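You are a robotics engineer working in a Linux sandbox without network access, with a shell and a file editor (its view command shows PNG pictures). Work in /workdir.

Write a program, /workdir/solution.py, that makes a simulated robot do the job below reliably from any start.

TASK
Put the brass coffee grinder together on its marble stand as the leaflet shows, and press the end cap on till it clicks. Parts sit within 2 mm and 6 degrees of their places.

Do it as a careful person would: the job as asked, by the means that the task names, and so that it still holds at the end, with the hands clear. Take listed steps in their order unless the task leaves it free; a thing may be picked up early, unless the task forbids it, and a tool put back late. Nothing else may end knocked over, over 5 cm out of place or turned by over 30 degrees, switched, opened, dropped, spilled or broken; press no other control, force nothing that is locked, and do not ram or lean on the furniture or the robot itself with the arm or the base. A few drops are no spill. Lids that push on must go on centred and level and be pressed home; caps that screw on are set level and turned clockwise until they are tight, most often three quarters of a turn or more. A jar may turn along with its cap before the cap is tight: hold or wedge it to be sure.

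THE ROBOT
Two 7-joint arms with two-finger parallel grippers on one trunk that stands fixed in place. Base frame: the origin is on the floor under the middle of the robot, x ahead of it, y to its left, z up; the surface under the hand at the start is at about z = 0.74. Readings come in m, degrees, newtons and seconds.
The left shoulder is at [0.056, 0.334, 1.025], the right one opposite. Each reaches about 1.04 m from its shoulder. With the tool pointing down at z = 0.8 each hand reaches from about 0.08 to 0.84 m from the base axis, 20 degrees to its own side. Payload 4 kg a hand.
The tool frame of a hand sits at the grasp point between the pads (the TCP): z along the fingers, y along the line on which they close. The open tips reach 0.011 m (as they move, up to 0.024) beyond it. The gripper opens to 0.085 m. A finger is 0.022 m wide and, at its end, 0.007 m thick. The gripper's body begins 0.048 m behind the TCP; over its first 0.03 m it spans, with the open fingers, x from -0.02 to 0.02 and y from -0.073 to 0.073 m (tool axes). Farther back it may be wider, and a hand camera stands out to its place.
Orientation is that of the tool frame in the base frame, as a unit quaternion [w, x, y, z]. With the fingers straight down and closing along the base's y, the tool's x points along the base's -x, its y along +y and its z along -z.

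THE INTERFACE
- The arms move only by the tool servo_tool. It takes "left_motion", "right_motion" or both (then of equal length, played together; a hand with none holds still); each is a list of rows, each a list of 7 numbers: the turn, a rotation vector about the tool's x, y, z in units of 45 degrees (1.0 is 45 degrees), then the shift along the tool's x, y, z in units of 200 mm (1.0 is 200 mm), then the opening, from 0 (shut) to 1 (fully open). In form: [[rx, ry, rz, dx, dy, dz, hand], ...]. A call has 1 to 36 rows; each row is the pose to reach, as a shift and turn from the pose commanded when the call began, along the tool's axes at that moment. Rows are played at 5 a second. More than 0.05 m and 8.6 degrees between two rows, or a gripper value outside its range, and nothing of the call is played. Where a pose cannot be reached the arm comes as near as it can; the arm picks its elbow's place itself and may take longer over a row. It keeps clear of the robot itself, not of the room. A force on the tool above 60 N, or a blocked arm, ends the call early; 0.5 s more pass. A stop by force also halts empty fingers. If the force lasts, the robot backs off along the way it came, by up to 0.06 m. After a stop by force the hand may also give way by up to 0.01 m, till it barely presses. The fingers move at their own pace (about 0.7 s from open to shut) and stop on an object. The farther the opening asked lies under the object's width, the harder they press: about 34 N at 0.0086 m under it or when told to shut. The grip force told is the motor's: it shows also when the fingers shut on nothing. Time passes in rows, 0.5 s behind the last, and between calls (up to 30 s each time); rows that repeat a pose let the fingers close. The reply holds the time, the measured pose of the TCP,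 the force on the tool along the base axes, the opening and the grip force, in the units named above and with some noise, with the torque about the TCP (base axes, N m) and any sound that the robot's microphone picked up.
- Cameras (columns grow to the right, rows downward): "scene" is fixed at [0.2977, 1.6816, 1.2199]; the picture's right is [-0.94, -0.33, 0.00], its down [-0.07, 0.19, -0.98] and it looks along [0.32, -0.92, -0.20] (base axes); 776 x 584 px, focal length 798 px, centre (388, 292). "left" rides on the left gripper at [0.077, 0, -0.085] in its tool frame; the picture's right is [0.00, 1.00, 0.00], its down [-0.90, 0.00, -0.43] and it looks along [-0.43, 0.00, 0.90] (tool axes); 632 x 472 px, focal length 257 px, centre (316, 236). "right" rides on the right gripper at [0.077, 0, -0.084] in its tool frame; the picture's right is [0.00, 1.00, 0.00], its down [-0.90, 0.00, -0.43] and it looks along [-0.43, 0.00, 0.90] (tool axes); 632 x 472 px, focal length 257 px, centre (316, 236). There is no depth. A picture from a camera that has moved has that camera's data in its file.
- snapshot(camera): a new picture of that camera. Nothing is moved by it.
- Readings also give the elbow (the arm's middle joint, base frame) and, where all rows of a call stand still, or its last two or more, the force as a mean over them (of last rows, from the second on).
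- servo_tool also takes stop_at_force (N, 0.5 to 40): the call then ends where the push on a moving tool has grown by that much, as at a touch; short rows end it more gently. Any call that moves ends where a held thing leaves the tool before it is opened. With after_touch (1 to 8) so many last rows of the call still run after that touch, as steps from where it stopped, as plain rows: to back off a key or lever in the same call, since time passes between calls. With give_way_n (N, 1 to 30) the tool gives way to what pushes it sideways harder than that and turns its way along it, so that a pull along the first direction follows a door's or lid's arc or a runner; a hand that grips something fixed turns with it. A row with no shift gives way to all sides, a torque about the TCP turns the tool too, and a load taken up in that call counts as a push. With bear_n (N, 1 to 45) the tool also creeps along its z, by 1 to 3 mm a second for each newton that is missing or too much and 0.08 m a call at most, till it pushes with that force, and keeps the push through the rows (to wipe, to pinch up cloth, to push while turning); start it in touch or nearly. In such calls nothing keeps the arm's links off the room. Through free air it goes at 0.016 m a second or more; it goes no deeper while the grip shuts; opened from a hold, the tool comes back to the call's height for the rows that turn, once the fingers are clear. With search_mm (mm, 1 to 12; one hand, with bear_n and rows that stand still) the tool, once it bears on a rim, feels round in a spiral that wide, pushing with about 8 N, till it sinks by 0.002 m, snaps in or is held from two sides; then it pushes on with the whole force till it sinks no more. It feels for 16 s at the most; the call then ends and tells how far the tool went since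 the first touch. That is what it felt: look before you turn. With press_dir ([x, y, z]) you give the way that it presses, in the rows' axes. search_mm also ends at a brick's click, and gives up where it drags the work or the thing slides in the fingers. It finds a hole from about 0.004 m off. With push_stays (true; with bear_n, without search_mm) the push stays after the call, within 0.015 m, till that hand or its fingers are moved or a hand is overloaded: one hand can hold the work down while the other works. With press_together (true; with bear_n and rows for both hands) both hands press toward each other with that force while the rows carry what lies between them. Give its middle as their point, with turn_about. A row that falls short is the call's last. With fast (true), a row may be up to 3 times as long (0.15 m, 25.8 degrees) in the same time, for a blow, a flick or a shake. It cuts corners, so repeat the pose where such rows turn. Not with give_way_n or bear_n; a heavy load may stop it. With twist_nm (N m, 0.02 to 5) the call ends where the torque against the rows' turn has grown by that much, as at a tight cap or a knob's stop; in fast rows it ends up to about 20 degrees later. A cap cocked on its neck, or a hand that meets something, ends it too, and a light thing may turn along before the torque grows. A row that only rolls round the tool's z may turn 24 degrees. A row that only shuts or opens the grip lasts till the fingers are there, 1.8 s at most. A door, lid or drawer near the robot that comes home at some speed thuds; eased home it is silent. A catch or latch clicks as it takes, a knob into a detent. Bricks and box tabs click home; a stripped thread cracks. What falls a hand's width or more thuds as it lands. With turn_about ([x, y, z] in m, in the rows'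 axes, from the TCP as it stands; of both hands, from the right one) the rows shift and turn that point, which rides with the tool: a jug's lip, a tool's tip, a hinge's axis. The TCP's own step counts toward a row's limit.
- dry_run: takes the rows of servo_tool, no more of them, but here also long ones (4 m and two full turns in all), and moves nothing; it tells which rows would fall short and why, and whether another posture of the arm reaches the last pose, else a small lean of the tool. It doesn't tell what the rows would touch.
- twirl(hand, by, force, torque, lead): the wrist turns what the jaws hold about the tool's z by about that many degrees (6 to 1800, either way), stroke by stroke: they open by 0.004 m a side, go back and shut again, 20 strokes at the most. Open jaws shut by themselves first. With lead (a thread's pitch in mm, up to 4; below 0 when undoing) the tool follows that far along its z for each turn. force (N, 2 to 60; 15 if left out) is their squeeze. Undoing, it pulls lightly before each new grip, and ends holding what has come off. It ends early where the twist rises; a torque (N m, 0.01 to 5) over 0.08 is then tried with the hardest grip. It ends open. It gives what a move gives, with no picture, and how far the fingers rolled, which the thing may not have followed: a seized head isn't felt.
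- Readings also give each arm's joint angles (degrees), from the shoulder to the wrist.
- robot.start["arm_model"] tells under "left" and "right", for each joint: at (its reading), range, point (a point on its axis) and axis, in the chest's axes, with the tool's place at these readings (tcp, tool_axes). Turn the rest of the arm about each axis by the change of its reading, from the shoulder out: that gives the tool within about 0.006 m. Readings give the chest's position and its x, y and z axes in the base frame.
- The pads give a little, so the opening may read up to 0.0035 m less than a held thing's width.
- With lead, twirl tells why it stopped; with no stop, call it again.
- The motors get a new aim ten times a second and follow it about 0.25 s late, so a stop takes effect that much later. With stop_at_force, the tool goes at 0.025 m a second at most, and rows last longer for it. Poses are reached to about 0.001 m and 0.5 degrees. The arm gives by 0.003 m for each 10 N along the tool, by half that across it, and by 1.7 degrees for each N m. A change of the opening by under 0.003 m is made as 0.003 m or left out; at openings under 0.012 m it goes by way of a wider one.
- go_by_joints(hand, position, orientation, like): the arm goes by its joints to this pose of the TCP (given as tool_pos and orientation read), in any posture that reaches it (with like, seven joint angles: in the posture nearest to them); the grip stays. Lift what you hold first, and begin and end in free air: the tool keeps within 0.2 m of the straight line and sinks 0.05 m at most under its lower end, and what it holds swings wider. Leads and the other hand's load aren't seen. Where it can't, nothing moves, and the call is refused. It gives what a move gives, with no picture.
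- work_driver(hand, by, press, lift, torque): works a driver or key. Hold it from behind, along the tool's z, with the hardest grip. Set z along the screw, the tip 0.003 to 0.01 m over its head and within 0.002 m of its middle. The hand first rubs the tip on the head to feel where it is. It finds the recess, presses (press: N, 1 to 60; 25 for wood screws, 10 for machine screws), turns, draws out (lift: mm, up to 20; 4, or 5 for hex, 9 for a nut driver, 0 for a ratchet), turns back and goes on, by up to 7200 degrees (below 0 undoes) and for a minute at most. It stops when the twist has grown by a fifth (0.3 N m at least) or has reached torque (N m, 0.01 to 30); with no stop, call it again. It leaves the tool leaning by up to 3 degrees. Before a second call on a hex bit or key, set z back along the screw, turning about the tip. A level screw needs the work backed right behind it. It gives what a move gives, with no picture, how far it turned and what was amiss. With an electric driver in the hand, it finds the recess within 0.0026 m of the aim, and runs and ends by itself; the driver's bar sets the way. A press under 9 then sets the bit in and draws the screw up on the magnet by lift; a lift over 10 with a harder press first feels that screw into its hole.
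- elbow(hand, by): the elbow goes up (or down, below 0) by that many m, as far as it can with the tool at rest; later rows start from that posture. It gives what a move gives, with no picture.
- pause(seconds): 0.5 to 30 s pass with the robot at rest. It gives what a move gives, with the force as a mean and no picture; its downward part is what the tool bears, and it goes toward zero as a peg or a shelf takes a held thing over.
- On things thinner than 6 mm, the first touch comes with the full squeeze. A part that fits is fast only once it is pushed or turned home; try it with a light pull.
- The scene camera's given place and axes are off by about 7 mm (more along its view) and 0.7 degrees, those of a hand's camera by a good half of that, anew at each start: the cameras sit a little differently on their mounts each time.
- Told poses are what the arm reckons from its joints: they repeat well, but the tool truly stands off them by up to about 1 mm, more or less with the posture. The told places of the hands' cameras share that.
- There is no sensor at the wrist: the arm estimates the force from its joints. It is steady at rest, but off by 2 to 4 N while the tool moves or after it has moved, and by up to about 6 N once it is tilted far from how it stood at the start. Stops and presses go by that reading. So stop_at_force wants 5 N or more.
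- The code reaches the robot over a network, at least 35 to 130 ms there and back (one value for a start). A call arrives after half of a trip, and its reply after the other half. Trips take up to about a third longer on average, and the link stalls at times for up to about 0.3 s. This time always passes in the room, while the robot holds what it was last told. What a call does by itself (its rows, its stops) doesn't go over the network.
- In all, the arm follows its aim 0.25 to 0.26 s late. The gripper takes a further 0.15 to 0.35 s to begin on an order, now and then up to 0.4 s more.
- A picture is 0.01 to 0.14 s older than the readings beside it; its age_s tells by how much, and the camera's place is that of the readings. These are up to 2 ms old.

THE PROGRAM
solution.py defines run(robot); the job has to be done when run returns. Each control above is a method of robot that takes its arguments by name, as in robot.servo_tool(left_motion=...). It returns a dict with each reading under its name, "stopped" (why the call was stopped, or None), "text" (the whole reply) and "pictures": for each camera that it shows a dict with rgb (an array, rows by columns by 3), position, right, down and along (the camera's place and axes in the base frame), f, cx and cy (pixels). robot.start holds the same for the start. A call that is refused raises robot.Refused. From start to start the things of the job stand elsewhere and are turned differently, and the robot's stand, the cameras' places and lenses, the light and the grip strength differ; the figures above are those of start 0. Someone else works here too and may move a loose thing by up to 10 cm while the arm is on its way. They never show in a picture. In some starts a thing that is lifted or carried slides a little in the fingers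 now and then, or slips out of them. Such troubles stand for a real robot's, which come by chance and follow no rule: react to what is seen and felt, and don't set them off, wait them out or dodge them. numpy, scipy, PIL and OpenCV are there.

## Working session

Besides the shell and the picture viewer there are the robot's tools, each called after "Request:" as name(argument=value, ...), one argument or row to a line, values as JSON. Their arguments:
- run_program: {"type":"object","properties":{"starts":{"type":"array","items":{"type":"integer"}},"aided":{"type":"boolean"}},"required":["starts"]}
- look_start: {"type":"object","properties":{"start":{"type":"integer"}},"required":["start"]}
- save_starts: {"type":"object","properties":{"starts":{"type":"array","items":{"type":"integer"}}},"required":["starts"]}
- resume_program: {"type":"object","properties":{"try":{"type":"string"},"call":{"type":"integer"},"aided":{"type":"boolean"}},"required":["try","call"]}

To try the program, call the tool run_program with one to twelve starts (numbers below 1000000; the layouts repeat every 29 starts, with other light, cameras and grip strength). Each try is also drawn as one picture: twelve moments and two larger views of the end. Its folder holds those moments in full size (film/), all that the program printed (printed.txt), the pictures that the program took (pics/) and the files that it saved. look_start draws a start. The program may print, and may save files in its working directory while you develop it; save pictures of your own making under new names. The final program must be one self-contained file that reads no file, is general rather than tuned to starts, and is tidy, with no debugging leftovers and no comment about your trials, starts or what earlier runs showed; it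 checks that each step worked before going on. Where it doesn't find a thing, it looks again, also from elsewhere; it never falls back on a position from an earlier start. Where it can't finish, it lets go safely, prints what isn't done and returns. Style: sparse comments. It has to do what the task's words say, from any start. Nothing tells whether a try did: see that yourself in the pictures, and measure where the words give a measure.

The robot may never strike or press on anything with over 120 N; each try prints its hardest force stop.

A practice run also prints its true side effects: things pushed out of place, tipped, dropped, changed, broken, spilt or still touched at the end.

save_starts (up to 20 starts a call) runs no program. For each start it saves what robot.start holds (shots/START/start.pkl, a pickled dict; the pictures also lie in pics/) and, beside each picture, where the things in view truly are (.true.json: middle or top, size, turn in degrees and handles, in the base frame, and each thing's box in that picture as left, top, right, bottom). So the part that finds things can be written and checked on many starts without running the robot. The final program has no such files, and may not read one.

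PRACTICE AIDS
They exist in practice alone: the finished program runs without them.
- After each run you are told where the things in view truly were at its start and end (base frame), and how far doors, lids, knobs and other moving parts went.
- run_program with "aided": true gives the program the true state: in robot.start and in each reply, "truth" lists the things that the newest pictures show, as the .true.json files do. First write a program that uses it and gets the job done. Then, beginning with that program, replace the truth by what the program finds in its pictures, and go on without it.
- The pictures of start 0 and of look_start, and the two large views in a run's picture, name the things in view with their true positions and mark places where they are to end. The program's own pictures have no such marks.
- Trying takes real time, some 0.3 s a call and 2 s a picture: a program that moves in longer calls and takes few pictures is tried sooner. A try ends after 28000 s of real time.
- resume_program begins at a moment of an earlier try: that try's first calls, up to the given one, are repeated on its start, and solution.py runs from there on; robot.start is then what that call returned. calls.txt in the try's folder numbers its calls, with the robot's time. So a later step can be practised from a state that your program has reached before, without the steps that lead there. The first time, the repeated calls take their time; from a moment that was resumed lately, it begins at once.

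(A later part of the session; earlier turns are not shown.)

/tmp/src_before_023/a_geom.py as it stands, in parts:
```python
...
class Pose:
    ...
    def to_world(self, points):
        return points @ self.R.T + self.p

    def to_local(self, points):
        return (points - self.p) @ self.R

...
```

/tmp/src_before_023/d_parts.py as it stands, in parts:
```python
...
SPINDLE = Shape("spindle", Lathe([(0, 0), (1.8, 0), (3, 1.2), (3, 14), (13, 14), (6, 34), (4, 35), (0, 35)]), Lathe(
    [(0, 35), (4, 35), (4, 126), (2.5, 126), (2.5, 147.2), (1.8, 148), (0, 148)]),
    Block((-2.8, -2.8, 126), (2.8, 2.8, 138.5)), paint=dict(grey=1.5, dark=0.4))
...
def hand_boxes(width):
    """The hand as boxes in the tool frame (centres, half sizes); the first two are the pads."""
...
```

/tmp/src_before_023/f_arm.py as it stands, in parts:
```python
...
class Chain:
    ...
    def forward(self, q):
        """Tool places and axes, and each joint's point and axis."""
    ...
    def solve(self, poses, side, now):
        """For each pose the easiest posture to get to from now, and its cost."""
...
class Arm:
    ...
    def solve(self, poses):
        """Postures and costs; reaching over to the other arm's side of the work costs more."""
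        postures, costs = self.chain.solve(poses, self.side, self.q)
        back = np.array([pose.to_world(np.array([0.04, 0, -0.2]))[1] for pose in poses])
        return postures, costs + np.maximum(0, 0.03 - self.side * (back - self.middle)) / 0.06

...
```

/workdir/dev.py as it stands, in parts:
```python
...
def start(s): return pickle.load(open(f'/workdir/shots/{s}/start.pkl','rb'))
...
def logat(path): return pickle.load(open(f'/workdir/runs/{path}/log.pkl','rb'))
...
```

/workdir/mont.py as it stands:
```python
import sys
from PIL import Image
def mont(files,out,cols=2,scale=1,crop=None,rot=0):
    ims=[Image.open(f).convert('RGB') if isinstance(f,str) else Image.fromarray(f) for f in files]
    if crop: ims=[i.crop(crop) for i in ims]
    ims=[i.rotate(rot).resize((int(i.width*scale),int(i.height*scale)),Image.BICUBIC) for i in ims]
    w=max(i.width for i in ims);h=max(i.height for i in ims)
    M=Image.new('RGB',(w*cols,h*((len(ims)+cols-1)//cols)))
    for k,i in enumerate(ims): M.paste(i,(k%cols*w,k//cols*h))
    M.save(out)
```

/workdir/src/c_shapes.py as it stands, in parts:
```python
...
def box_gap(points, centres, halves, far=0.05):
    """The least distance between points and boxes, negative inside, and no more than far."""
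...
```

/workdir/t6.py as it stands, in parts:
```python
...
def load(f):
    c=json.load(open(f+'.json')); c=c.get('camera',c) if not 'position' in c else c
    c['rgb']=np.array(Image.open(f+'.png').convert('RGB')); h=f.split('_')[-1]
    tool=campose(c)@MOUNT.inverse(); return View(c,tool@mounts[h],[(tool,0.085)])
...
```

```bash
cd /workdir && python summ.py '028_*'; cut -c1-260 runs/028_start80/notes.txt | head -70; python - <<'P'
import pickle,cv2,numpy as np
L=pickle.load(open('runs/028_start80/log.pkl','rb'))
print([(e['arm'][0],int(cv2.imdecode(e['png'],1).mean())) for e in L][:70])
L=pickle.load(open('runs/028_start2009/log.pkl','rb'))
print([(e['arm'][0],int(cv2.imdecode(e['png'],1).mean())) for e in L][:70])
P
grep -n -B8 -A6 "no clear way" runs/028_start28/notes.txt | cut -c1-220
```

```text
start10 |cup L30 a2>0 |blac L45 DROP !slip |spin L60 a2>8 P13/25.8N >-0 |burr L45 a2>0 |barr L60 a2>0 |copp L30 DROP !slip |lid R0 a4>-0 |red L30 a2>1 |cran L30 !slip L0 DROP !ref !slip R30 !ref a3>2 P2/3.6N >-1 yaw-90 yaw-90 |end R0 DROP !slip P8/18.1N
start17 |cup drag L30 a2>1 |blac R30 a3>1 |spin R60 a2>7 P10/23.3N >-0 |burr L45 a3>0 |barr R60 a2>-1 |copp L30 a5>2 |lid R0 a4>-1 |red L30 a2>1 |cran L30 a2>1 yaw-91 yaw-91 |end R0 a3>0 P5/16.6N >-2 yaw-90
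start2009 |cup L30 a2>1 |blac R30 a2>2 |spin R60 a3>8 P13/30.1N >-0 yaw-84 |burr L45 a2>1 |barr R90 a2>1 |copp L30 a5>3 |lid R0 a4>1 |red L45 a2>0 |cran L30 !ref a3>0 yaw-84 yaw-84 aim yaw-88 |end R0 a2>0 P7/17.2N >-1 yaw-88
start27 |cup L30 a2>-1 |blac R0 a2>3 |spin L60 a2>7 P13/27.7N >-1 |burr L45 a2>0 |barr R90 R75 a2>2 P9/24.3N >-3 |copp L30 a4>0 |lid R0 a6>1 |red L30 a2>-0 |cran L30 a3>-0 yaw-91 yaw-91 |end R0 !slip R75 a2>1 P10/26.5N >-2 yaw-90
start28 |cup L30 a2>1 |blac R0 !the right arm has no clear way !the right arm has no clear way R30 !ref a2>3 |spin R60 a3>8 P18/35.5N >-1 |burr L45 a2>0 |barr R60 a2>1 |copp L30 a5>3 |lid L0 a5>1 |red L0 a2>-0 |cran L15 a3>0 yaw-90 yaw-90 |end R15 a3>1 P7/N >-0 yaw-90
start80 |cup drag L30 !slip L30 !slip L30 a2>1 |blac !the right arm cannot reach there !unseen !the right arm cannot reach there !unseen !the right arm cannot reach there !unseen !the right arm cannot reach there !unseen !the right arm cannot reach there !unseen !the right arm cannot reach there !unseen !the right arm cannot reach there
[6 17s] park left
[15 39s] park right
[16 43s] search marble stand [(0.61, [499, 128, 764]), (0.17, [465, 266, 755]), (0.18, [507, 108, 755]), (0.15, [457, 460, 755]), (0.32, [501, 143, 768]), (0.08, [412, 399, 755]), (0.16, [482, 273, 755]), (0.16, [483, 273, 755]), (0.13, [457, 444, 755]), (0.09
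[16 43s] search cup [(0.78, [559, 445, 777]), (0.23, [524, -83, 777]), (0.15, [667, 409, 777])]
[16 43s] search barrel [(0.41, [523, -85, 783]), (0.16, [669, 414, 783])]
[16 43s] search black bearing [(0.31, [687, 270, 760]), (0.16, [579, 476, 760]), (0.15, [553, 402, 775]), (0.12, [672, 475, 760]), (0.09, [539, 42, 760]), (0.02, [544, -195, 760]), (0.19, [719, 389, 775]), (0.12, [724, 149, 775]), (0.09, [545, 205, 760]), (0.1
[16 43s] search copper bearing [(0.74, [739, 175, 760]), (0.14, [450, 334, 748])]
[16 43s] search burr ring [(0.81, [681, 267, 764]), (0.18, [496, 242, 752])]
[16 43s] search lid [(0.22, [521, -96, 750]), (0.27, [665, 408, 775])]
[16 43s] search crank [(0.82, [686, 406, 766]), (0.14, [528, -111, 755])]
[16 43s] search spindle [(0.22, [669, -87, 826]), (0.14, [574, 151, 788]), (0.13, [519, 181, 789]), (0.16, [686, -152, 766]), (0.2, [513, 291, 749]), (0.14, [553, 92, 788]), (0.16, [507, 443, 748]), (0.24, [521, 593, 748]), (0.12, [544, 87, 749]), (0.2, [882, 
[16 43s] search red collar [(1.02, [448, 335, 744])]
[16 43s] search end cap [(0.31, [454, 324, 748]), (0.29, [565, 480, 760]), (0.16, [666, 395, 761]), (0.18, [560, 94, 761]), (0.14, [668, 421, 761]), (0.14, [712, 191, 761]), (0.17, [549, 416, 760]), (0.21, [498, 145, 788]), (0.15, [748, 143, 761]), (0.12, [676
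[16 43s] ===== cup
[16 43s] drag [500.8 127.3 749.4] 8.76232701592891 -0.018941354479032363 [np.float64(0.03394135447903233), np.float64(0.04805864552096765)]
[18 76s] confirm marble stand 1.11 [0.3 0.4 0. ] 9
[21 86s] dragged 0.005998054989832288 [-12.8  -1.    8.4]
[22 87s]   reply servo_tool stopped in row 3 (left hand): the force on the tool changed by as much as was asked; the commanded pose now lies on the row's line, as far along as the tool got [("left joints allow a turn about the tool's z of", [320.0, -120.0])]
[23 88s] dragged 0.0049756729886044435 [-2.1 -0.5  3.1]
[24 90s] dragged 0.0031576533625044564 [-6.5 -1.1  6.4]
[25 91s] dragged 0.0030785626845923814 [-8.9 -3.3  9.7]
[29 95s] confirm marble stand 1.08 [3.3 1.2 0.1] 0
[29 95s] POSE cup tilt 0 true 0 [ 0.6 -1.4 -0. ]
[29 95s] plan cup left True 30 [-44.  53. -25.  73.  -7.  71. -61.]
[32 100s] confirm cup 1.5 [0.6 0.2 0. ] 0
[36 107s]   reply servo_tool stopped in row 5 (left hand): the held thing left the tool; the commanded pose is now the measured one [("left joints allow a turn about the tool's z of", [280.0, -140.0])]
[37 108s] TROUBLE the cup slipped out of the fingers
[42 114s] search cup [(1.19, [561, 445, 777])]
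[42 114s] POSE cup tilt 0 true 0 [ 0.9 -1.2  0. ]
[42 114s] plan cup left True 30 [-51.  39. -25. 105. -25.  35. -83.]
[45 120s] confirm cup 1.3 [0.6 1.2 0. ] 0
[50 126s] hold 0.56 [-0.7  0.1  0.5] [ 0.3 -0.5 -0.1]
[52 137s]   reply go_by_joints stopped (left hand): the held thing left the tool; the commanded pose is now the measured one []
[53 139s] TROUBLE the cup slipped out of the fingers
[58 145s] search cup [(1.1, [566, 415, 777])]
[58 145s] POSE cup tilt 0 true 0 [ 0.4 -1.6 -0. ]
[58 145s] plan cup left True 30 [-27.  66. -25.  42.   6. 100. -35.]
[61 153s] confirm cup 1.46 [-0.3  0.  -0. ] 0
[66 160s] hold 0.53 [-0.1  0.2  0.2] [-0.3  0.3  0.2]
[73 174s] hold 0.51 [ 0.2  0.1 -0.3] [-0.3  0.   0.2]
[78 176s]   mouth [ 0.  -0.3  1. ] 0.48 [-0.1  0.1 -0. ]
[79 176s]   mouth [2.  6.  1.7] 0.0 [-0.  0.  0.]
[79 176s]   held 0.54 [0.3 0.5 0.1]
[79 176s] align marble stand [0.7 1.  5.7] 0.8
[81 178s]   moved [0.2 0.  0.4]
[82 178s]   mouth [ 0.  -0.7  1. ] 0.48 [-0.   0.1  0. ]
[83 178s]   mouth [-6.7 -4.3 -1. ] 0.0 [-0.  0. -0.]
[83 178s]   held 0.54 [0.  0.1 0.1]
[83 178s] align marble stand [0.4 0.3 4.4] 0.3
[85 180s] entered 0 -3.5 [-0.1 -0.3 -0. ]
[87 183s] lowered 1.2 [ 0.2 -1.3  0.7]
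[92 186s]   inspect 1 0.61 [-0.   0.1 -0.4] 0.7 -0.1
[92 186s] TRUE grinder cup [ 0. -1.] z 0 tilt 0 yaw 143.0
[92 186s] ===== black bearing
[105 202s] park left
[108 206s] search black bearing [(0.1, [567, 39, 760]), (0.16, [580, 491, 775]), (0.12, [672, 475, 760]), (0.12, [643, 78, 760]), (0.21, [717, 383, 775]), (0.1, [724, 147, 775]), (0.11, [818, 474, 760]), (0.21, [672, 393, 775]), (0.09, [544, 206, 760]), (0.13,
[122 231s] search black bearing [(0.19, [699, 200, 760]), (0.11, [642, 77, 760]), (0.11, [571, 43, 760]), (0.13, [581, 397, 775]), (0.2, [673, 393, 775]), (0.12, [666, 473, 748]), (0.1, [724, 147, 775]), (0.14, [579, 493, 775]), (0.16, [672, 435, 760]), (0.11,
[128 246s] TROUBLE the right arm cannot reach there
[134 254s] search black bearing [(0.21, [704, 201, 760]), (0.17, [595, 410, 775]), (0.13, [633, 76, 775]), (0.1, [567, 40, 760]), (0.14, [690, 360, 760]), (0.14, [694, 304, 760]), (0.1, [733, 136, 760]), (0.13, [671, 474, 748]), (0.17, [676, 418, 775]), (0.13,
[134 254s] TROUBLE the black bearing is nowhere to be seen
[146 276s] park left
[149 281s] search black bearing [(0.27, [700, 199, 760]), (0.14, [591, 404, 760]), (0.12, [581, -64, 760]), (0.11, [676, 405, 760]), (0.19, [628, 75, 775]), (0.22, [736, 315, 775]), (0.19, [695, 309, 760]), (0.11, [735, 85, 775]), (0.24, [611, 225, 775]), (0.1
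[163 305s] search black bearing [(0.36, [701, 199, 760]), (0.15, [589, 398, 760]), (0.14, [672, 400, 760]), (0.14, [624, 84, 775]), (0.24, [732, 330, 775]), (0.09, [719, 126, 760]), (0.15, [741, 84, 775]), (0.17, [687, 308, 760]), (0.15, [833, 400, 760]), (0.1
[169 320s] TROUBLE the right arm cannot reach there
[175 329s] search black bearing [(0.33, [707, 198, 760]), (0.2, [599, 410, 775]), (0.15, [676, 403, 760]), (0.18, [630, 58, 775]), (0.4, [735, 317, 775]), (0.26, [686, 320, 775]), (0.14, [728, 134, 760]), (0.13, [836, 401, 760]), (0.13, [741, 84, 775]), (0.05,
[175 329s] TROUBLE the black bearing is nowhere to be seen
[187 351s] park left
[190 356s] search black bearing [(0.27, [701, 199, 760]), (0.13, [591, 404, 760]), (0.08, [559, -47, 760]), (0.12, [676, 405, 760]), (0.2, [627, 74, 775]), (0.22, [735, 317, 775]), (0.18, [688, 309, 760]), (0.2, [611, 224, 775]), (0.11, [740, 85, 775]), (0.16,
[204 382s] search black bearing [(0.38, [701, 199, 760]), (0.15, [588, 398, 760]), (0.14, [672, 400, 760]), (0.15, [624, 85, 775]), (0.23, [735, 332, 775]), (0.17, [687, 308, 760]), (0.24, [652, 518, 763]), (0.09, [721, 130, 760]), (0.15, [741, 85, 775]), (0.1
[210 398s] TROUBLE the right arm cannot reach there
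[('l', 146), ('l', 157), ('l', 167), ('r', 249), ('r', 252), ('r', 253), ('r', 252), ('l', 134), ('l', 134), ('l', 137), ('l', 140), ('l', 156), ('l', 158), ('l', 151), ('l', 166), ('l', 158), ('l', 123), ('l', 110), ('l', 126), ('l', 124), ('r', 253), ('l', 123), ('r', 251), ('l', 130), ('r', 251), ('l', 140), ('l', 173), ('l', 171), ('r', 251), ('r', 252), ('r', 252), ('r', 252), ('l', 135), ('l', 155), ('l', 151), ('r', 251), ('r', 252), ('r', 251), ('r', 251), ('l', 139), ('l', 169), ('l', 163), ('r', 251), ('r', 252), ('r', 253), ('l', 146), ('l', 162), ('l', 168), ('r', 252), ('r', 252), ('r', 252), ('r', 252), ('l', 136), ('l', 144), ('l', 143), ('r', 251), ('r', 251), ('r', 251), ('r', 251), ('l', 142), ('l', 172), ('l', 174), ('r', 251), ('r', 253), ('r', 253), ('l', 150), ('l', 165), ('l', 166), ('r', 250), ('r', 252)]
[('l', 106), ('l', 131), ('l', 138), ('r', 203), ('r', 196), ('r', 203), ('r', 192), ('l', 129), ('l', 132), ('l', 124), ('l', 125), ('r', 177), ('l', 128), ('r', 175), ('l', 141), ('r', 176), ('r', 182), ('r', 167), ('r', 172), ('r', 172), ('l', 125), ('r', 166), ('l', 123), ('r', 170), ('l', 132), ('r', 179), ('r', 181), ('r', 164), ('r', 165), ('l', 138), ('r', 171), ('l', 134), ('r', 165), ('l', 136), ('r', 165), ('l', 133), ('l', 114), ('l', 118), ('l', 125), ('l', 126), ('r', 175), ('l', 127), ('r', 153), ('l', 130), ('r', 176), ('r', 195), ('r', 188), ('r', 147), ('r', 156), ('l', 130), ('r', 152), ('l', 131), ('r', 169), ('l', 125), ('l', 131), ('l', 121), ('l', 137), ('l', 124), ('r', 176), ('l', 124), ('r', 180), ('l', 121), ('r', 173), ('l', 138), ('r', 181), ('l', 124), ('r', 181), ('l', 132), ('r', 179), ('r', 203)]
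34-[50 103s] ===== black bearing
35-[50 103s] POSE black bearing tilt 0 true 0 [ 0.4 -0.7 -0. ]
36-[50 103s] plan black bearing right True 0 [ 14.  70. -25.  26.  23.  86. -10.]
37-[56 112s] confirm black bearing 0.8 [-0.5 -1.  -0. ] 0
38-[56 112s] search black bearing [(0.8, [727, -105, 760]), (0.13, [666, 18, 760]), (0.09, [780, -45, 760]), (0.12, [633, 8, 760])]
39-[64 120s] hold 0.52 [0.4 0.1 0.4] [ 0.   0.3 -0. ]
40-[64 120s] side [0.579, 0.416]
41-[66 124s] park left
42:[67 129s] TROUBLE the right arm has no clear way
43-[68 133s] park left
44:[69 137s] TROUBLE the right arm has no clear way
45-[73 145s] hold 0.48 [ 0.1 -0.  -0. ] [0.  0.1 0. ]
46-[76 152s] POSE black bearing tilt 0 true 0 [ 0.8 -1.2  0.9]
47-[76 152s] plan black bearing right True 30 [ 24.  58. -25.  65.  42.  86.  35.]
48-[79 157s] confirm black bearing 1.0 [ 0.2 -0.5 -0.8] 0
49-[84 163s] hold 0.53 [-0.3  0.   0.8] [ 0.1  0.3 -0. ]
50-[84 163s] side [0.533, 0.457]
```

View /workdir/runs/028_start80/film.png

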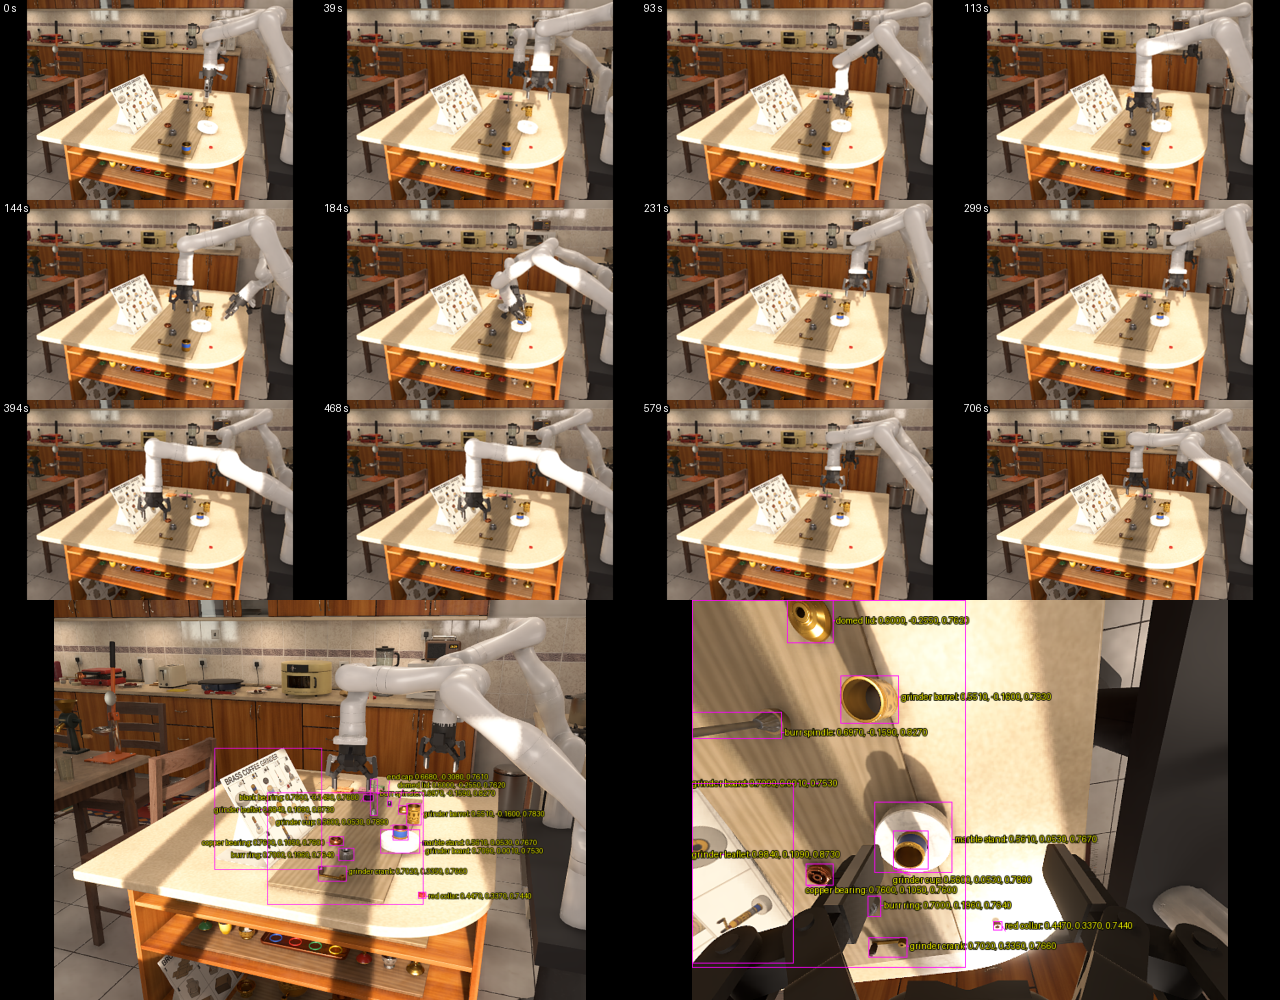

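```bash
cd /workdir && python - <<'P'
import pickle,cv2,numpy as np
np.set_printoptions(precision=3,suppress=True,linewidth=200)
L=pickle.load(open('runs/028_start80/log.pkl','rb'))
for e in L[:40]:
    t=e['truth']
    print(e['n'],e['arm'][0],e['tag'][-2:],[ (k[:9],np.array(t[k]['centre'])[:2]) for k in ('grinder board','marble stand','burr ring','grinder leaflet') if k in t],[h[0] for h in e['hands']])
P
sed -n 88,106p runs/028_start80/calls.txt | cut -c1-200
python - <<'P'
import pickle,glob,numpy as np
for p in sorted(glob.glob('/workdir/runs/*/log.pkl')):
    try: L=pickle.load(open(p,'rb'))
    except Exception as e: continue
    try:
        b=[np.array(e['truth']['grinder board']['centre']) for e in L if 'grinder board' in e.get('truth',{})]
    except Exception: continue
    if b and np.linalg.norm(np.ptp(b,axis=0))>0.003: print(p,np.ptp(b,axis=0))
P
ls runs | wc -l
```

```text
2 l ['survey', 'overview'] [('grinder b', array([0.685, 0.075])), ('marble st', array([0.499, 0.129])), ('burr ring', array([0.681, 0.269]))] [array([0.6 , 0.5 , 0.99]), array([ 0.521, -0.154,  1.03 ])]
4 l ['survey', 'overview'] [('grinder b', array([0.685, 0.075])), ('marble st', array([0.499, 0.129])), ('burr ring', array([0.681, 0.269]))] [array([0.6  , 0.32 , 0.991]), array([ 0.52 , -0.154,  1.03 ])]
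6 l ['survey', 'overview'] [('grinder b', array([0.685, 0.075])), ('marble st', array([0.499, 0.129])), ('burr ring', array([0.681, 0.269])), ('grinder l', array([0.977, 0.109]))] [array([0.6  , 0.139, 0.99 ]), array([ 0.52 , -0.154,  1.03 ])]
9 r ['survey', 'overview'] [('marble st', array([0.499, 0.129])), ('burr ring', array([0.681, 0.269]))] [array([0.42, 0.42, 1.06]), array([ 0.6  , -0.54 ,  0.991])]
11 r ['survey', 'overview'] [('marble st', array([0.499, 0.129])), ('burr ring', array([0.681, 0.269]))] [array([0.42, 0.42, 1.06]), array([ 0.599, -0.369,  0.991])]
13 r ['survey', 'overview'] [('grinder b', array([0.685, 0.075])), ('marble st', array([0.499, 0.129])), ('burr ring', array([0.681, 0.269]))] [array([0.42, 0.42, 1.06]), array([ 0.6  , -0.199,  0.99 ])]
15 r ['survey', 'overview'] [('grinder b', array([0.685, 0.075])), ('marble st', array([0.499, 0.129])), ('burr ring', array([0.681, 0.269])), ('grinder l', array([0.977, 0.109]))] [array([0.42, 0.42, 1.06]), array([ 0.6  , -0.031,  0.991])]
18 l ['approach', 'confirm'] [('grinder b', array([0.685, 0.075])), ('marble st', array([0.499, 0.129])), ('burr ring', array([0.681, 0.269]))] [array([0.498, 0.131, 0.853]), array([ 0.42, -0.42,  1.06])]
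29 l ['drag_stand', 'confirm'] [('grinder b', array([0.685, 0.075])), ('marble st', array([0.538, 0.13 ])), ('burr ring', array([0.681, 0.269])), ('grinder l', array([0.977, 0.109]))] [array([0.536, 0.128, 0.874]), array([ 0.42, -0.42,  1.06])]
32 l ['fetch', 'confirm'] [('grinder b', array([0.685, 0.075])), ('marble st', array([0.538, 0.13 ])), ('burr ring', array([0.681, 0.269]))] [array([0.558, 0.483, 0.853]), array([ 0.42 , -0.419,  1.06 ])]
40 l ['locate', 'overview'] [('marble st', array([0.538, 0.13 ])), ('burr ring', array([0.681, 0.269]))] [array([0.559, 0.544, 0.99 ]), array([ 0.42, -0.42,  1.06])]
42 l ['locate', 'overview'] [('grinder b', array([0.685, 0.075])), ('marble st', array([0.538, 0.13 ])), ('burr ring', array([0.681, 0.269]))] [array([0.559, 0.425, 0.99 ]), array([ 0.42, -0.42,  1.06])]
45 l ['fetch', 'confirm'] [('grinder b', array([0.685, 0.075])), ('marble st', array([0.538, 0.13 ])), ('burr ring', array([0.681, 0.269]))] [array([0.534, 0.472, 0.853]), array([ 0.42 , -0.419,  1.06 ])]
50 l ['fetch', 'measure_hold'] [('grinder b', array([0.685, 0.075])), ('marble st', array([0.538, 0.13 ])), ('burr ring', array([0.681, 0.269]))] [array([0.558, 0.45 , 0.838]), array([ 0.42, -0.42,  1.06])]
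56 l ['locate', 'overview'] [('grinder b', array([0.685, 0.075])), ('marble st', array([0.538, 0.13 ])), ('burr ring', array([0.681, 0.269]))] [array([0.578, 0.44 , 0.99 ]), array([0.391, 0.127, 0.859])]
58 l ['locate', 'overview'] [('grinder b', array([0.685, 0.075])), ('marble st', array([0.538, 0.13 ])), ('burr ring', array([0.681, 0.269]))] [array([0.579, 0.32 , 0.99 ]), array([0.391, 0.126, 0.858])]
61 l ['fetch', 'confirm'] [('grinder b', array([0.685, 0.075])), ('marble st', array([0.538, 0.13 ])), ('burr ring', array([0.681, 0.269]))] [array([0.593, 0.442, 0.853]), array([0.391, 0.126, 0.859])]
66 l ['fetch', 'measure_hold'] [('grinder b', array([0.685, 0.075])), ('marble st', array([0.538, 0.13 ])), ('burr ring', array([0.681, 0.269]))] [array([0.57 , 0.419, 0.837]), array([0.391, 0.127, 0.859])]
73 l ['insert', 'measure_hold'] [('grinder b', array([0.685, 0.075])), ('marble st', array([0.538, 0.13 ])), ('burr ring', array([0.681, 0.269])), ('grinder l', array([0.977, 0.109]))] [array([0.543, 0.134, 0.852]), array([0.59 , 0.043, 0.841])]
78 l ['align', 'compare'] [('grinder b', array([0.685, 0.075])), ('marble st', array([0.538, 0.13 ])), ('burr ring', array([0.681, 0.269])), ('grinder l', array([0.977, 0.109]))] [array([0.543, 0.133, 0.834]), array([0.59 , 0.043, 0.841])]
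79 r ['align', 'compare'] [('grinder b', array([0.685, 0.075])), ('marble st', array([0.538, 0.13 ])), ('burr ring', array([0.681, 0.269])), ('grinder l', array([0.977, 0.109]))] [array([0.543, 0.133, 0.834]), array([0.59 , 0.043, 0.841])]
82 l ['align', 'compare'] [('grinder b', array([0.685, 0.075])), ('marble st', array([0.538, 0.13 ])), ('burr ring', array([0.681, 0.269])), ('grinder l', array([0.977, 0.109]))] [array([0.543, 0.133, 0.833]), array([0.59 , 0.043, 0.841])]
83 r ['align', 'compare'] [('grinder b', array([0.685, 0.075])), ('marble st', array([0.538, 0.13 ])), ('burr ring', array([0.681, 0.269])), ('grinder l', array([0.977, 0.109]))] [array([0.543, 0.133, 0.833]), array([0.59 , 0.043, 0.841])]
91 l ['inspect', 'inspect'] [('grinder b', array([0.685, 0.075])), ('marble st', array([0.538, 0.13 ])), ('burr ring', array([0.681, 0.269])), ('grinder l', array([0.977, 0.109]))] [array([0.567, 0.156, 0.867]), array([0.59 , 0.043, 0.841])]
92 r ['inspect', 'inspect'] [('grinder b', array([0.685, 0.075])), ('marble st', array([0.538, 0.13 ])), ('burr ring', array([0.681, 0.269])), ('grinder l', array([0.977, 0.109]))] [array([0.567, 0.156, 0.867]), array([0.59 , 0.043, 0.841])]
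95 l ['locate', 'overview'] [('grinder b', array([0.685, 0.075])), ('marble st', array([0.538, 0.13 ])), ('burr ring', array([0.681, 0.269])), ('grinder l', array([0.977, 0.109]))] [array([0.6  , 0.501, 0.99 ]), array([0.59 , 0.043, 0.841])]
97 l ['locate', 'overview'] [('grinder b', array([0.685, 0.075])), ('marble st', array([0.538, 0.13 ])), ('burr ring', array([0.681, 0.269])), ('grinder l', array([0.977, 0.109]))] [array([0.6 , 0.32, 0.99]), array([0.589, 0.043, 0.841])]
99 l ['locate', 'overview'] [('grinder b', array([0.685, 0.075])), ('marble st', array([0.538, 0.13 ])), ('burr ring', array([0.681, 0.269])), ('grinder l', array([0.977, 0.109]))] [array([0.6  , 0.139, 0.99 ]), array([0.59 , 0.043, 0.841])]
101 r ['locate', 'overview'] [('grinder b', array([0.709, 0.001])), ('marble st', array([0.561, 0.053])), ('burr ring', array([0.7  , 0.196]))] [array([0.6 , 0.14, 0.99]), array([ 0.599, -0.54 ,  0.99 ])]
103 r ['locate', 'overview'] [('grinder b', array([0.709, 0.001])), ('marble st', array([0.561, 0.053])), ('burr ring', array([0.7  , 0.196])), ('grinder l', array([0.984, 0.109]))] [array([0.6 , 0.14, 0.99]), array([ 0.6 , -0.37,  0.99])]
105 r ['locate', 'overview'] [('grinder b', array([0.709, 0.001])), ('marble st', array([0.561, 0.053])), ('burr ring', array([0.7  , 0.196])), ('grinder l', array([0.984, 0.109]))] [array([0.6 , 0.14, 0.99]), array([ 0.6  , -0.199,  0.99 ])]
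108 r ['locate', 'overview'] [('grinder b', array([0.709, 0.001])), ('marble st', array([0.561, 0.053])), ('burr ring', array([0.7  , 0.196])), ('grinder l', array([0.984, 0.109]))] [array([0.42, 0.42, 1.06]), array([ 0.6  , -0.029,  0.99 ])]
110 l ['locate', 'overview'] [('grinder b', array([0.709, 0.001])), ('marble st', array([0.561, 0.053])), ('burr ring', array([0.7  , 0.196])), ('grinder l', array([0.984, 0.109]))] [array([0.46, 0.54, 0.99]), array([ 0.6 , -0.03,  0.99])]
112 l ['locate', 'overview'] [('grinder b', array([0.709, 0.001])), ('marble st', array([0.561, 0.053])), ('burr ring', array([0.7  , 0.196])), ('grinder l', array([0.984, 0.109]))] [array([0.46, 0.36, 0.99]), array([ 0.6 , -0.03,  0.99])]
114 l ['locate', 'overview'] [('grinder b', array([0.709, 0.001])), ('marble st', array([0.561, 0.053])), ('burr ring', array([0.7  , 0.196])), ('grinder l', array([0.984, 0.109]))] [array([0.46, 0.18, 0.99]), array([ 0.6 , -0.03,  0.99])]
116 r ['locate', 'overview'] [('grinder b', array([0.709, 0.001])), ('marble st', array([0.561, 0.053])), ('burr ring', array([0.7  , 0.196]))] [array([0.46, 0.18, 0.99]), array([ 0.46, -0.58,  0.99])]
118 r ['locate', 'overview'] [('grinder b', array([0.709, 0.001])), ('marble st', array([0.561, 0.053])), ('burr ring', array([0.7  , 0.196]))] [array([0.46, 0.18, 0.99]), array([ 0.46 , -0.409,  0.99 ])]
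120 r ['locate', 'overview'] [('grinder b', array([0.709, 0.001])), ('marble st', array([0.561, 0.053])), ('burr ring', array([0.7  , 0.196]))] [array([0.46, 0.18, 0.99]), array([ 0.46 , -0.239,  0.99 ])]
122 r ['locate', 'overview'] [('grinder b', array([0.709, 0.001])), ('marble st', array([0.561, 0.053])), ('burr ring', array([0.7  , 0.196]))] [array([0.46, 0.18, 0.99]), array([ 0.459, -0.07 ,  0.99 ])]
124 l ['locate', 'overview'] [('grinder b', array([0.709, 0.001])), ('marble st', array([0.561, 0.053])), ('burr ring', array([0.7  , 0.196]))] [array([0.68 , 0.581, 0.99 ]), array([ 0.461, -0.07 ,  0.99 ])]
88 184.3 s servo_tool
89 184.4 s dry_run
90 186.0 s servo_tool
91 186.1 s snapshot
92 186.3 s snapshot
93 188.0 s servo_tool
94 190.6 s go_by_joints
95 190.7 s snapshot
96 192.6 s go_by_joints
97 192.7 s snapshot
98 194.6 s go_by_joints
99 194.6 s snapshot
100 197.5 s go_by_joints
101 197.6 s snapshot
102 199.5 s go_by_joints
103 199.6 s snapshot
104 201.6 s go_by_joints
105 201.7 s snapshot
106 204.6 s go_by_joints
/workdir/runs/009_start20/log.pkl [0.018 0.035 0.   ]
/workdir/runs/028_start80/log.pkl [0.024 0.074 0.   ]
102
```

```bash
cd /workdir && export OMP_NUM_THREADS=1 && cat dev.py | head -60; python - <<'P'
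import pickle,numpy as np
np.set_printoptions(precision=3,suppress=True,linewidth=200)
L=pickle.load(open('runs/009_start20/log.pkl','rb'))
last=None
for e in L:
    t=e['truth']
    if 'grinder board' in t:
        b=np.array(t['grinder board']['centre'])
        if last is None or np.linalg.norm(b-last)>0.002: print(e['n'],e['arm'][0],e['tag'],b,[h[0] for h in e['hands']],e['held'] and e['held'][0][:2])
        last=b
P
grep -n -i "trouble\|stopped\|=====" runs/009_start20/notes.txt | cut -c1-200 | head -40
```

```text
import pickle,glob,json,time,sys
for f in sorted(glob.glob('/workdir/src/[a-z]_*.py')): exec(compile(open(f).read(),f,'exec'))
from mont import mont
np.set_printoptions(precision=2,suppress=True,linewidth=170)
def start(s): return pickle.load(open(f'/workdir/shots/{s}/start.pkl','rb'))
def quatR(q): return Rotation.from_quat([q[1],q[2],q[3],q[0]]).as_matrix()
def campose(c): 
    return Pose(c['position'],Rotation.from_matrix(np.array([c['right'],c['down'],c['along']]).T).as_matrix())
NAMES=dict(zip(['marble stand','grinder cup','black bearing','burr spindle','burr ring','grinder barrel','copper bearing','domed lid','red collar','grinder crank','end cap'],ORDER))
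def overlay(view,items,scale=4,pad=12,others=(),gamma=0.7,size=None,box=None):
    P=[visible_outline(view,s,p,[o for o in others if o[0] is not s],2.0) for s,p in items]
    uv=np.vstack([view.project(p[0]) for p in P]); w=np.hstack([p[2] for p in P])
    if len(uv)==0: return np.zeros((10,10,3),np.uint8)
    lo=np.maximum(0,uv.min(0)-pad).astype(int); hi=np.minimum(view.rgb.shape[1::-1],uv.max(0)+pad).astype(int)
    if box is not None: lo,hi=np.array(box[:2]),np.array(box[2:])
    if size: scale=size/max(hi-lo)
    im=cv2.resize((255*(view.rgb[lo[1]:hi[1],lo[0]:hi[0]]/255)**gamma).astype(np.uint8),None,fx=scale,fy=scale,interpolation=cv2.INTER_CUBIC)
    for u,ww in zip(uv,w): cv2.circle(im,tuple(np.round(((u-lo+0.5)*scale-0.5)*16).astype(int)),12,(0,255,0) if ww>0.6 else (255,0,255),-1,cv2.LINE_8,4)
    return im
def label(im,t):
    im=np.ascontiguousarray(im); cv2.putText(im,t,(2,12),0,0.42,(0,0,0),3); cv2.putText(im,t,(2,12),0,0.42,(255,255,255),1); return im
SHAPES={s.name:s for s in ORDER+[BOARD,HOLDER]}
def logof(run): 
    f=glob.glob(f'/workdir/runs/{run:03d}_*/log.pkl')[0]; return pickle.load(open(f,'rb'))
def viewof(l):
    rgb=cv2.imdecode(l['png'],1)
    return View(dict(rgb=rgb,f=l['f'],cx=316,cy=236),Pose(*l['cam']),[(Pose(p,R),w) for p,R,w in l['hands']])
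def itemsof(l):
    it={SHAPES[n]:Pose(*p) for n,p in l['things'].items()}
    for a,n,p,R in l['held']: it[SHAPES[n]]=Pose(*l['hands'][a=='right'][:2])@Pose(p,R)
    return it
def listing(log):
    for l in log: print(l['n'],l['arm'],l['tag'],[(h[1],(h[2]*1000).round(1),np.degrees(h[3][:,2]).round(1)) for h in l['held']])
def logat(path): return pickle.load(open(f'/workdir/runs/{path}/log.pkl','rb'))
def crop(v,point,r,size=450,gamma=0.7):
    u,w=v.project(np.array(point)); k=size/(2*r*257/v.camera.to_local(np.array(point))[2])
    im=cv2.warpAffine(v.rgb,np.array([[k,0,size/2-k*u],[0,k,size/2-k*w]]),(size,size),flags=cv2.INTER_CUBIC)
    return (255*(im/255)**gamma).astype(np.uint8)
4 r ['fit_part', 'fetch', 'confirm'] [ 0.685 -0.075  0.753] [array([0.42, 0.42, 1.06]), array([0.499, 0.233, 0.851])] []
69 r ['fit_part', 'put_down', 'measure_hold'] [ 0.703 -0.04   0.753] [array([ 0.47 , -0.083,  0.903]), array([ 0.733, -0.113,  0.878])] ('right', 'spindle')grep: runs/009_start20/notes.txt: No such file or directory
```

```bash
cd /workdir && export OMP_NUM_THREADS=1 && ls runs/009_start20; python - <<'P'
from dev import *
L=logat('009_start20')
for e in L:
    if 40<e['n']<72: print(e['n'],e['arm'][0],e['tag'],[h[0].round(3) for h in e['hands']],[h[:2] for h in e['held']],{k[:8]:e['truth'][k]['centre'] for k in ('grinder board','marble stand','burr spindle') if k in e['truth']})
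# start 80: did the right hand's sweep of call 100 meet the spindle?
L=logat('028_start80'); S=start(80)
a=[e for e in L if e['n']==99][0]; b=[e for e in L if e['n']==101][0]
arm=Arm(S,'right')
t0=Pose(*a['hands'][1][:2]); t1=Pose(*b['hands'][1][:2])
arm.middle=0.13
q,c=arm.solve([t0,t1]); print(q,c)
sp=Pose([0.67,-0.085,0.752]).to_world(SPINDLE.hull)
p,R,_,_=arm.chain.forward(np.linspace(q[0],q[1],30))
print([round(1000*box_gap(Pose(p[k],R[k]).to_local(sp),*hand_boxes(0.085))) for k in range(30)])
P
grep -n "" runs/009_start20/printed.txt | cut -c1-200 | sed -n 1,70p
```

```text
calls.txt
film
film.png
log.pkl
pics
printed.txt
solution.py
42 r ['fit_part', 'insert', 'measure_hold'] [array([ 0.47, -0.08,  0.9 ]), array([ 0.57, -0.05,  0.87])] [('right', 'black bearing')] {'grinder ': [0.685, -0.075, 0.753], 'marble s': [0.572, -0.058, 0.767], 'burr spi': [0.67, -0.235, 0.827]}
45 r ['insert', 'align', 'compare'] [array([ 0.47, -0.08,  0.9 ]), array([ 0.57, -0.05,  0.85])] [('right', 'black bearing')] {'grinder ': [0.685, -0.075, 0.753], 'marble s': [0.572, -0.058, 0.767], 'burr spi': [0.67, -0.235, 0.827]}
46 l ['insert', 'align', 'compare'] [array([ 0.47, -0.08,  0.9 ]), array([ 0.57, -0.05,  0.85])] [('right', 'black bearing')] {'grinder ': [0.685, -0.075, 0.753], 'marble s': [0.572, -0.058, 0.767], 'burr spi': [0.67, -0.235, 0.827]}
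48 r ['insert', 'align', 'compare'] [array([ 0.47, -0.08,  0.9 ]), array([ 0.57, -0.05,  0.85])] [('right', 'black bearing')] {'grinder ': [0.685, -0.075, 0.753], 'marble s': [0.572, -0.058, 0.767], 'burr spi': [0.67, -0.235, 0.827]}
49 l ['insert', 'align', 'compare'] [array([ 0.47, -0.08,  0.9 ]), array([ 0.57, -0.05,  0.85])] [('right', 'black bearing')] {'grinder ': [0.685, -0.075, 0.753], 'marble s': [0.572, -0.058, 0.767], 'burr spi': [0.67, -0.235, 0.827]}
53 r ['fit_part', 'insert', 'let_go'] [array([ 0.47, -0.08,  0.9 ]), array([ 0.56, -0.02,  0.9 ])] [] {'grinder ': [0.685, -0.075, 0.753], 'marble s': [0.572, -0.058, 0.767], 'burr spi': [0.67, -0.235, 0.827]}
57 r ['fit_part', 'fetch', 'confirm'] [array([ 0.47, -0.08,  0.9 ]), array([ 0.62, -0.19,  0.87])] [] {'grinder ': [0.685, -0.075, 0.753], 'marble s': [0.572, -0.058, 0.767], 'burr spi': [0.67, -0.235, 0.827]}
62 r ['fetch', 'take', 'measure_hold'] [array([ 0.47, -0.08,  0.9 ]), array([ 0.66, -0.23,  0.84])] [('right', 'spindle')] {'grinder ': [0.685, -0.075, 0.753], 'marble s': [0.572, -0.058, 0.767], 'burr spi': [0.67, -0.235, 0.827]}
69 r ['fit_part', 'put_down', 'measure_hold'] [array([ 0.47, -0.08,  0.9 ]), array([ 0.73, -0.11,  0.88])] [('right', 'spindle')] {'grinder ': [0.703, -0.04, 0.753], 'marble s': [0.589, -0.028, 0.767], 'burr spi': [0.739, -0.119, 0.867]}
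[[ 10.34  64.07 -25.    52.3  -12.91  71.19 -78.19]
 [-32.61  41.96 -25.    58.77  16.56  82.38 -88.74]] [1.48 1.55]
[3, -6, -2, 10, 15, 1, 0, 10, 8, 23, 43, 50, 50, 50, 50, 50, 50, 50, 50, 50, 50, 50, 50, 50, 50, 50, 50, 50, 50, 50]
1:[0 0s] ===== cup
2:[0 0s] plan cup right True 30.000000000198483 [ 44.89  51.86 -25.    75.59  56.04  39.75 113.81]
3:[19 41s]   cmp guide [572.39 -58.12 782.43] held-guide [-1.43  0.2   6.56] axis [0.48 0.13] scores 0.62 0.50
4:[20 41s]   cmp guide [572.18 -60.24 782.91] held-guide [-4.34  0.22  8.15] axis [1.63 0.03] scores 0.65 0.56
5:[20 41s] align [-3.56  0.18  0.36] 1.3288714300940678
6:[22 43s]   cmp guide [572.5  -58.23 782.14] held-guide [0.44 0.17 6.69] axis [ 0.58 -0.29] scores 0.62 0.60
7:[23 43s]   cmp guide [572.19 -60.24 782.93] held-guide [-0.5   0.08  7.71] axis [-0.02 -0.27] scores 0.65 0.57
8:[23 43s] align [-0.24  0.15  0.2 ] 0.3325435505631931
9:[24 47s] left 0.868296818042492 [ 0.1 -0.4  0. ]
10:[27 50s] released cup expected [572.27 -58.24 766.5 ] truth {'name': 'grinder cup', 'centre': [0.572, -0.059, 0.789], 'size': [0.046, 0.046, 0.05], 'yaw': 98.0, 'tilt': 0, 'foot_top_z': [0.764, 0.8
11:[27 50s] ===== black bearing
12:[27 50s] plan black bearing right True 30.000000000198483 [ 19.54  73.33 -25.    27.28  52.9   90.63  72.23]
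13:[45 80s]   cmp guide [572.03 -58.89 814.42] held-guide [-0.54  3.36  9.12] axis [-0.28 -0.36] scores 0.56 0.40
14:[46 80s]   cmp guide [573.06 -59.04 814.46] held-guide [-0.62  3.96 10.44] axis [-0.27 -0.26] scores 0.55 0.37
15:[46 80s] align [-0.66  3.79  2.78] 0.4155675953285479
16:[48 82s]   cmp guide [572.31 -58.85 814.24] held-guide [ 0.37 -0.1   6.62] axis [ 0.33 -0.47] scores 0.53 0.41
17:[49 82s]   cmp guide [572.97 -59.06 814.37] held-guide [0.38 0.02 7.47] axis [-0.06  0.84] scores 0.53 0.39
18:[49 82s] align [ 0.34 -0.02  0.05] 0.47092820920853434
19:[50 84s] left 0.4308439025141404 [-0.8  1.1  0.6]
20:[53 88s] released black bearing expected [572.38 -59.1  810.5 ] truth {'name': 'black bearing', 'centre': [0.572, -0.058, 0.816], 'size': [0.046, 0.046, 0.016], 'yaw': 103.0, 'tilt': 0, 'foot_top_z
21:[53 88s] ===== spindle
22:[53 88s] plan spindle right True 60.00000000006615 [ 25.98  54.69 -25.    94.96  87.48  79.85  34.96]
23:[54 91s]   reply servo_tool None [('right hand out of reach, approached as far as the arm can', 'row 2 (row 2: the arm would meet the other arm; short by 0.018 m and 0.0 degrees)'), ("right joints 
24:[61 103s]   reply servo_tool None [('right hand out of reach, approached as far as the arm can', 'row 1 (row 1: the arm would meet the other arm; short by 0.013 m and 0.0 degrees)'), ("right joints
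25:[63 105s]   reply servo_tool None [('right hand out of reach, approached as far as the arm can', 'row 1 (row 1: the arm would meet the other arm; short by 0.04 m and 0.0 degrees)'), ("right joints 
26:[64 106s]   reply servo_tool None [('right hand out of reach, approached as far as the arm can', 'row 1 (row 1: the arm would meet the other arm; short by 0.025 m and 6.0 degrees)'), ("right joints
27:[65 106s]   reply servo_tool None [('right hand out of reach, approached as far as the arm can', 'row 1 (row 1: the arm would meet the other arm; short by 0.021 m and 7.0 degrees)'), ("right joints
28:Trying again: the left arm has no clear way
29:[66 108s]   reply servo_tool None [('right hand out of reach, approached as far as the arm can', 'row 1 (row 1: the arm would meet the other arm; short by 0.04 m and 0.0 degrees)'), ("right joints 
30:[73 118s] released spindle expected [ 739.58 -119.67  752.24] truth {'name': 'burr spindle', 'centre': [0.739, -0.119, 0.826], 'size': [0.026, 0.026, 0.148], 'yaw': -89.0, 'tilt': 0, 'foot_top_z': 
31:[73 118s] plan spindle left True 60.00000000006615 [ 46.13  68.29 -25.    57.53  92.56  71.71  64.5 ]
32:[74 121s]   reply servo_tool None [('left hand out of reach, approached as far as the arm can', 'row 6 (row 6: the arm would meet the other arm; short by 0.02 m and 0.0 degrees)'), ("left joints al
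33:[75 122s]   reply servo_tool None [('left hand out of reach, approached as far as the arm can', 'row 1 (row 1: the arm would meet the other arm; short by 0.028 m and 2.0 degrees)'), ("left joints a
34:[76 123s]   reply servo_tool None [('left hand out of reach, approached as far as the arm can', 'row 1 (row 1: the arm would meet the other arm; short by 0.034 m and 1.0 degrees)'), ("left joints a
35:[78 124s]   reply servo_tool None [('left hand out of reach, approached as far as the arm can', 'row 1 (row 1: the arm would meet the other arm; short by 0.029 m and 1.0 degrees)'), ("left joints a
36:[79 125s]   reply servo_tool None [('left hand out of reach, approached as far as the arm can', 'row 1 (row 1: the arm would meet the other arm; short by 0.012 m and 0.0 degrees)'), ("left joints a
37:Trying again: the fingers did not close on the spindle
38:[81 127s] plan spindle right True 60.00000000006615 [ 34.07  65.9  -25.    63.98  84.82  84.74  53.05]
39:[98 169s]   cmp guide [567.62 -63.45 824.91] held-guide [4.19 5.61 8.16] axis [-0.33  0.08] scores 0.07 0.48
40:[99 169s]   cmp guide [571.37 -56.45 824.82] held-guide [-0.33 -0.95  9.68] axis [-0.44  0.45] scores 0.10 0.60
41:Trying again: the seat of the spindle is not to be seen
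42:[107 181s] released spindle expected [420.31  20.06 741.09] truth {'name': 'burr spindle', 'centre': [0.471, -0.048, 0.748], 'size': [0.026, 0.026, 0.148], 'yaw': 78.0, 'tilt': 95, 'foot_top_z': [0
43:[107 181s] plan spindle right True 60.00000000006615 [ 67.23  57.86 -25.    89.79  68.86  92.08  25.36]
44:[109 183s] plan spindle left True 89.99999999999999 [ 28.93  43.7  -25.    88.69  25.58  47.46 -63.57]
45:[115 192s]   reply servo_tool stopped in row 5 (left hand): the force on the tool changed by as much as was asked; the commanded pose now lies on the row's line, as far along as the tool got [("lef
46:Trying again: the fingers did not close on the spindle
47:[118 196s] plan spindle left True 89.99999999999999 [ 28.93  43.7  -25.    88.69  25.58  47.46 -63.57]
48:[121 200s]   reply servo_tool stopped in row 12 (left hand): the force on the tool passed its limit at 69 N (the readings are from after the stop); the commanded pose is now the measured one [("lef
49:Trying again: the left arm was stopped: stopped in row 12 (left hand): the force on the tool passed its limit at 69 N (the readings are from after the stop); the commanded pose is now the measured 
50:[122 202s] plan spindle left True 89.99999999999999 [ 28.16  43.33 -25.    89.6   24.93  46.02 -62.66]
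51:[128 218s] plan spindle right True 75.00000000003071 [ 32.94  36.05 -25.   111.47  55.8   44.01 -96.68]
52:[131 224s]   reply servo_tool None [('right hand out of reach, approached as far as the arm can', 'row 4 (row 4: the arm would meet the other arm; short by 0.01 m and 0.0 degrees)'), ("right joints
53:[133 225s]   reply servo_tool None [('right hand out of reach, approached as far as the arm can', 'row 1 (row 1: the arm would meet the other arm; short by 0.026 m and 0.0 degrees)'), ("right joint
54:[134 226s]   reply servo_tool None [('right hand out of reach, approached as far as the arm can', 'row 1 (row 1: the arm would meet the other arm; short by 0.005 m and 0.0 degrees)'), ("right joint
55:[136 228s]   reply servo_tool None [('right hand out of reach, approached as far as the arm can', 'row 1 (row 1: the arm would meet the other arm; short by 0.022 m and 0.0 degrees)'), ("right joint
56:Trying again: the fingers did not close on the spindle
57:Traceback (most recent call last):
58:  File "solution.py", line 1340, in run
59:    try: job.work()
60:         ~~~~~~~~^^
61:  File "solution.py", line 1260, in work
62:    self.fit_part(step)
63:    ~~~~~~~~~~~~~^^^^^^
64:  File "solution.py", line 1314, in fit_part
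65:    super().fit_part(step)
66:    ~~~~~~~~~~~~~~~~^^^^^^
67:  File "solution.py", line 1209, in fit_part
68:    raise Trouble(f"the {step.part.name} could not be fitted")
69:<run_path>.Trouble: the spindle could not be fitted
70:Traceback (most recent call last):
```

```bash
cd /workdir && cat ed.py; python - <<'P'
import glob,re,collections
sc=collections.defaultdict(list)
for p in sorted(glob.glob('runs/0[12]*/notes.txt')):
    if int(p.split('/')[1][:3])<17 or 'start80' in p: continue
    for l in open(p):
        if '=====' in l: break
        m=re.match(r'\[.*?\] search (.*?) \[(.*)\]',l)
        if m:
            s=[float(x) for x in re.findall(r'\((-?[\d.]+), \[',m[2])]
            sc[m[1]].append((max(s,default=0),p.split('/')[1]))
for k,v in sc.items(): print(k,len(v),sorted(v)[:4])
P
```

```text
def sub(f,a,b,n=1):
    f=f if '/' in f or f.endswith('.py') else __import__('glob').glob(f'/workdir/src/{f}_*.py')[0]
    s=open(f).read(); assert a in s,(f,a); open(f,'w').write(s.replace(a,b) if n==0 else s.replace(a,b,n))
def between(f,a,b,new):
    f=f if '/' in f or f.endswith('.py') else __import__('glob').glob(f'/workdir/src/{f}_*.py')[0]
    s=open(f).read(); i=s.index(a); j=s.index(b,i) if b else len(s); open(f,'w').write(s[:i]+new+s[j:])
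marble stand 71 [(0.77, '028_start2009'), (0.8, '021_start130'), (0.81, '017_start17'), (0.81, '018_start5')]
cup 59 [(0.89, '017_start6'), (1.04, '018_start7'), (1.06, '020_start7'), (1.07, '017_start16')]
barrel 59 [(0.89, '024_start10'), (0.9, '028_start28'), (0.91, '023_start20'), (0.91, '024_start20')]
black bearing 59 [(0.75, '021_start140'), (0.77, '020_start0'), (0.78, '028_start10'), (0.79, '017_start0')]
copper bearing 59 [(0.81, '021_start135'), (0.84, '020_start18'), (0.84, '022_start18'), (0.85, '018_start18')]
burr ring 59 [(0.63, '021_start133'), (0.71, '017_start17'), (0.71, '028_start17'), (0.72, '020_start20')]
lid 59 [(0.9, '017_start16'), (0.9, '018_start0'), (0.91, '017_start0'), (0.91, '020_start0')]
crank 59 [(0.7, '018_start7'), (0.75, '020_start7'), (0.8, '021_start135'), (0.82, '021_start141')]
spindle 59 [(0.89, '017_start17'), (0.98, '018_start7'), (0.99, '017_start16'), (1.04, '018_start0')]
red collar 59 [(0.91, '017_start4'), (0.96, '018_start8'), (0.96, '021_start128'), (0.97, '017_start8')]
end cap 59 [(0.81, '017_start17'), (0.83, '020_start0'), (0.84, '021_start130'), (0.84, '022_start20')]
```

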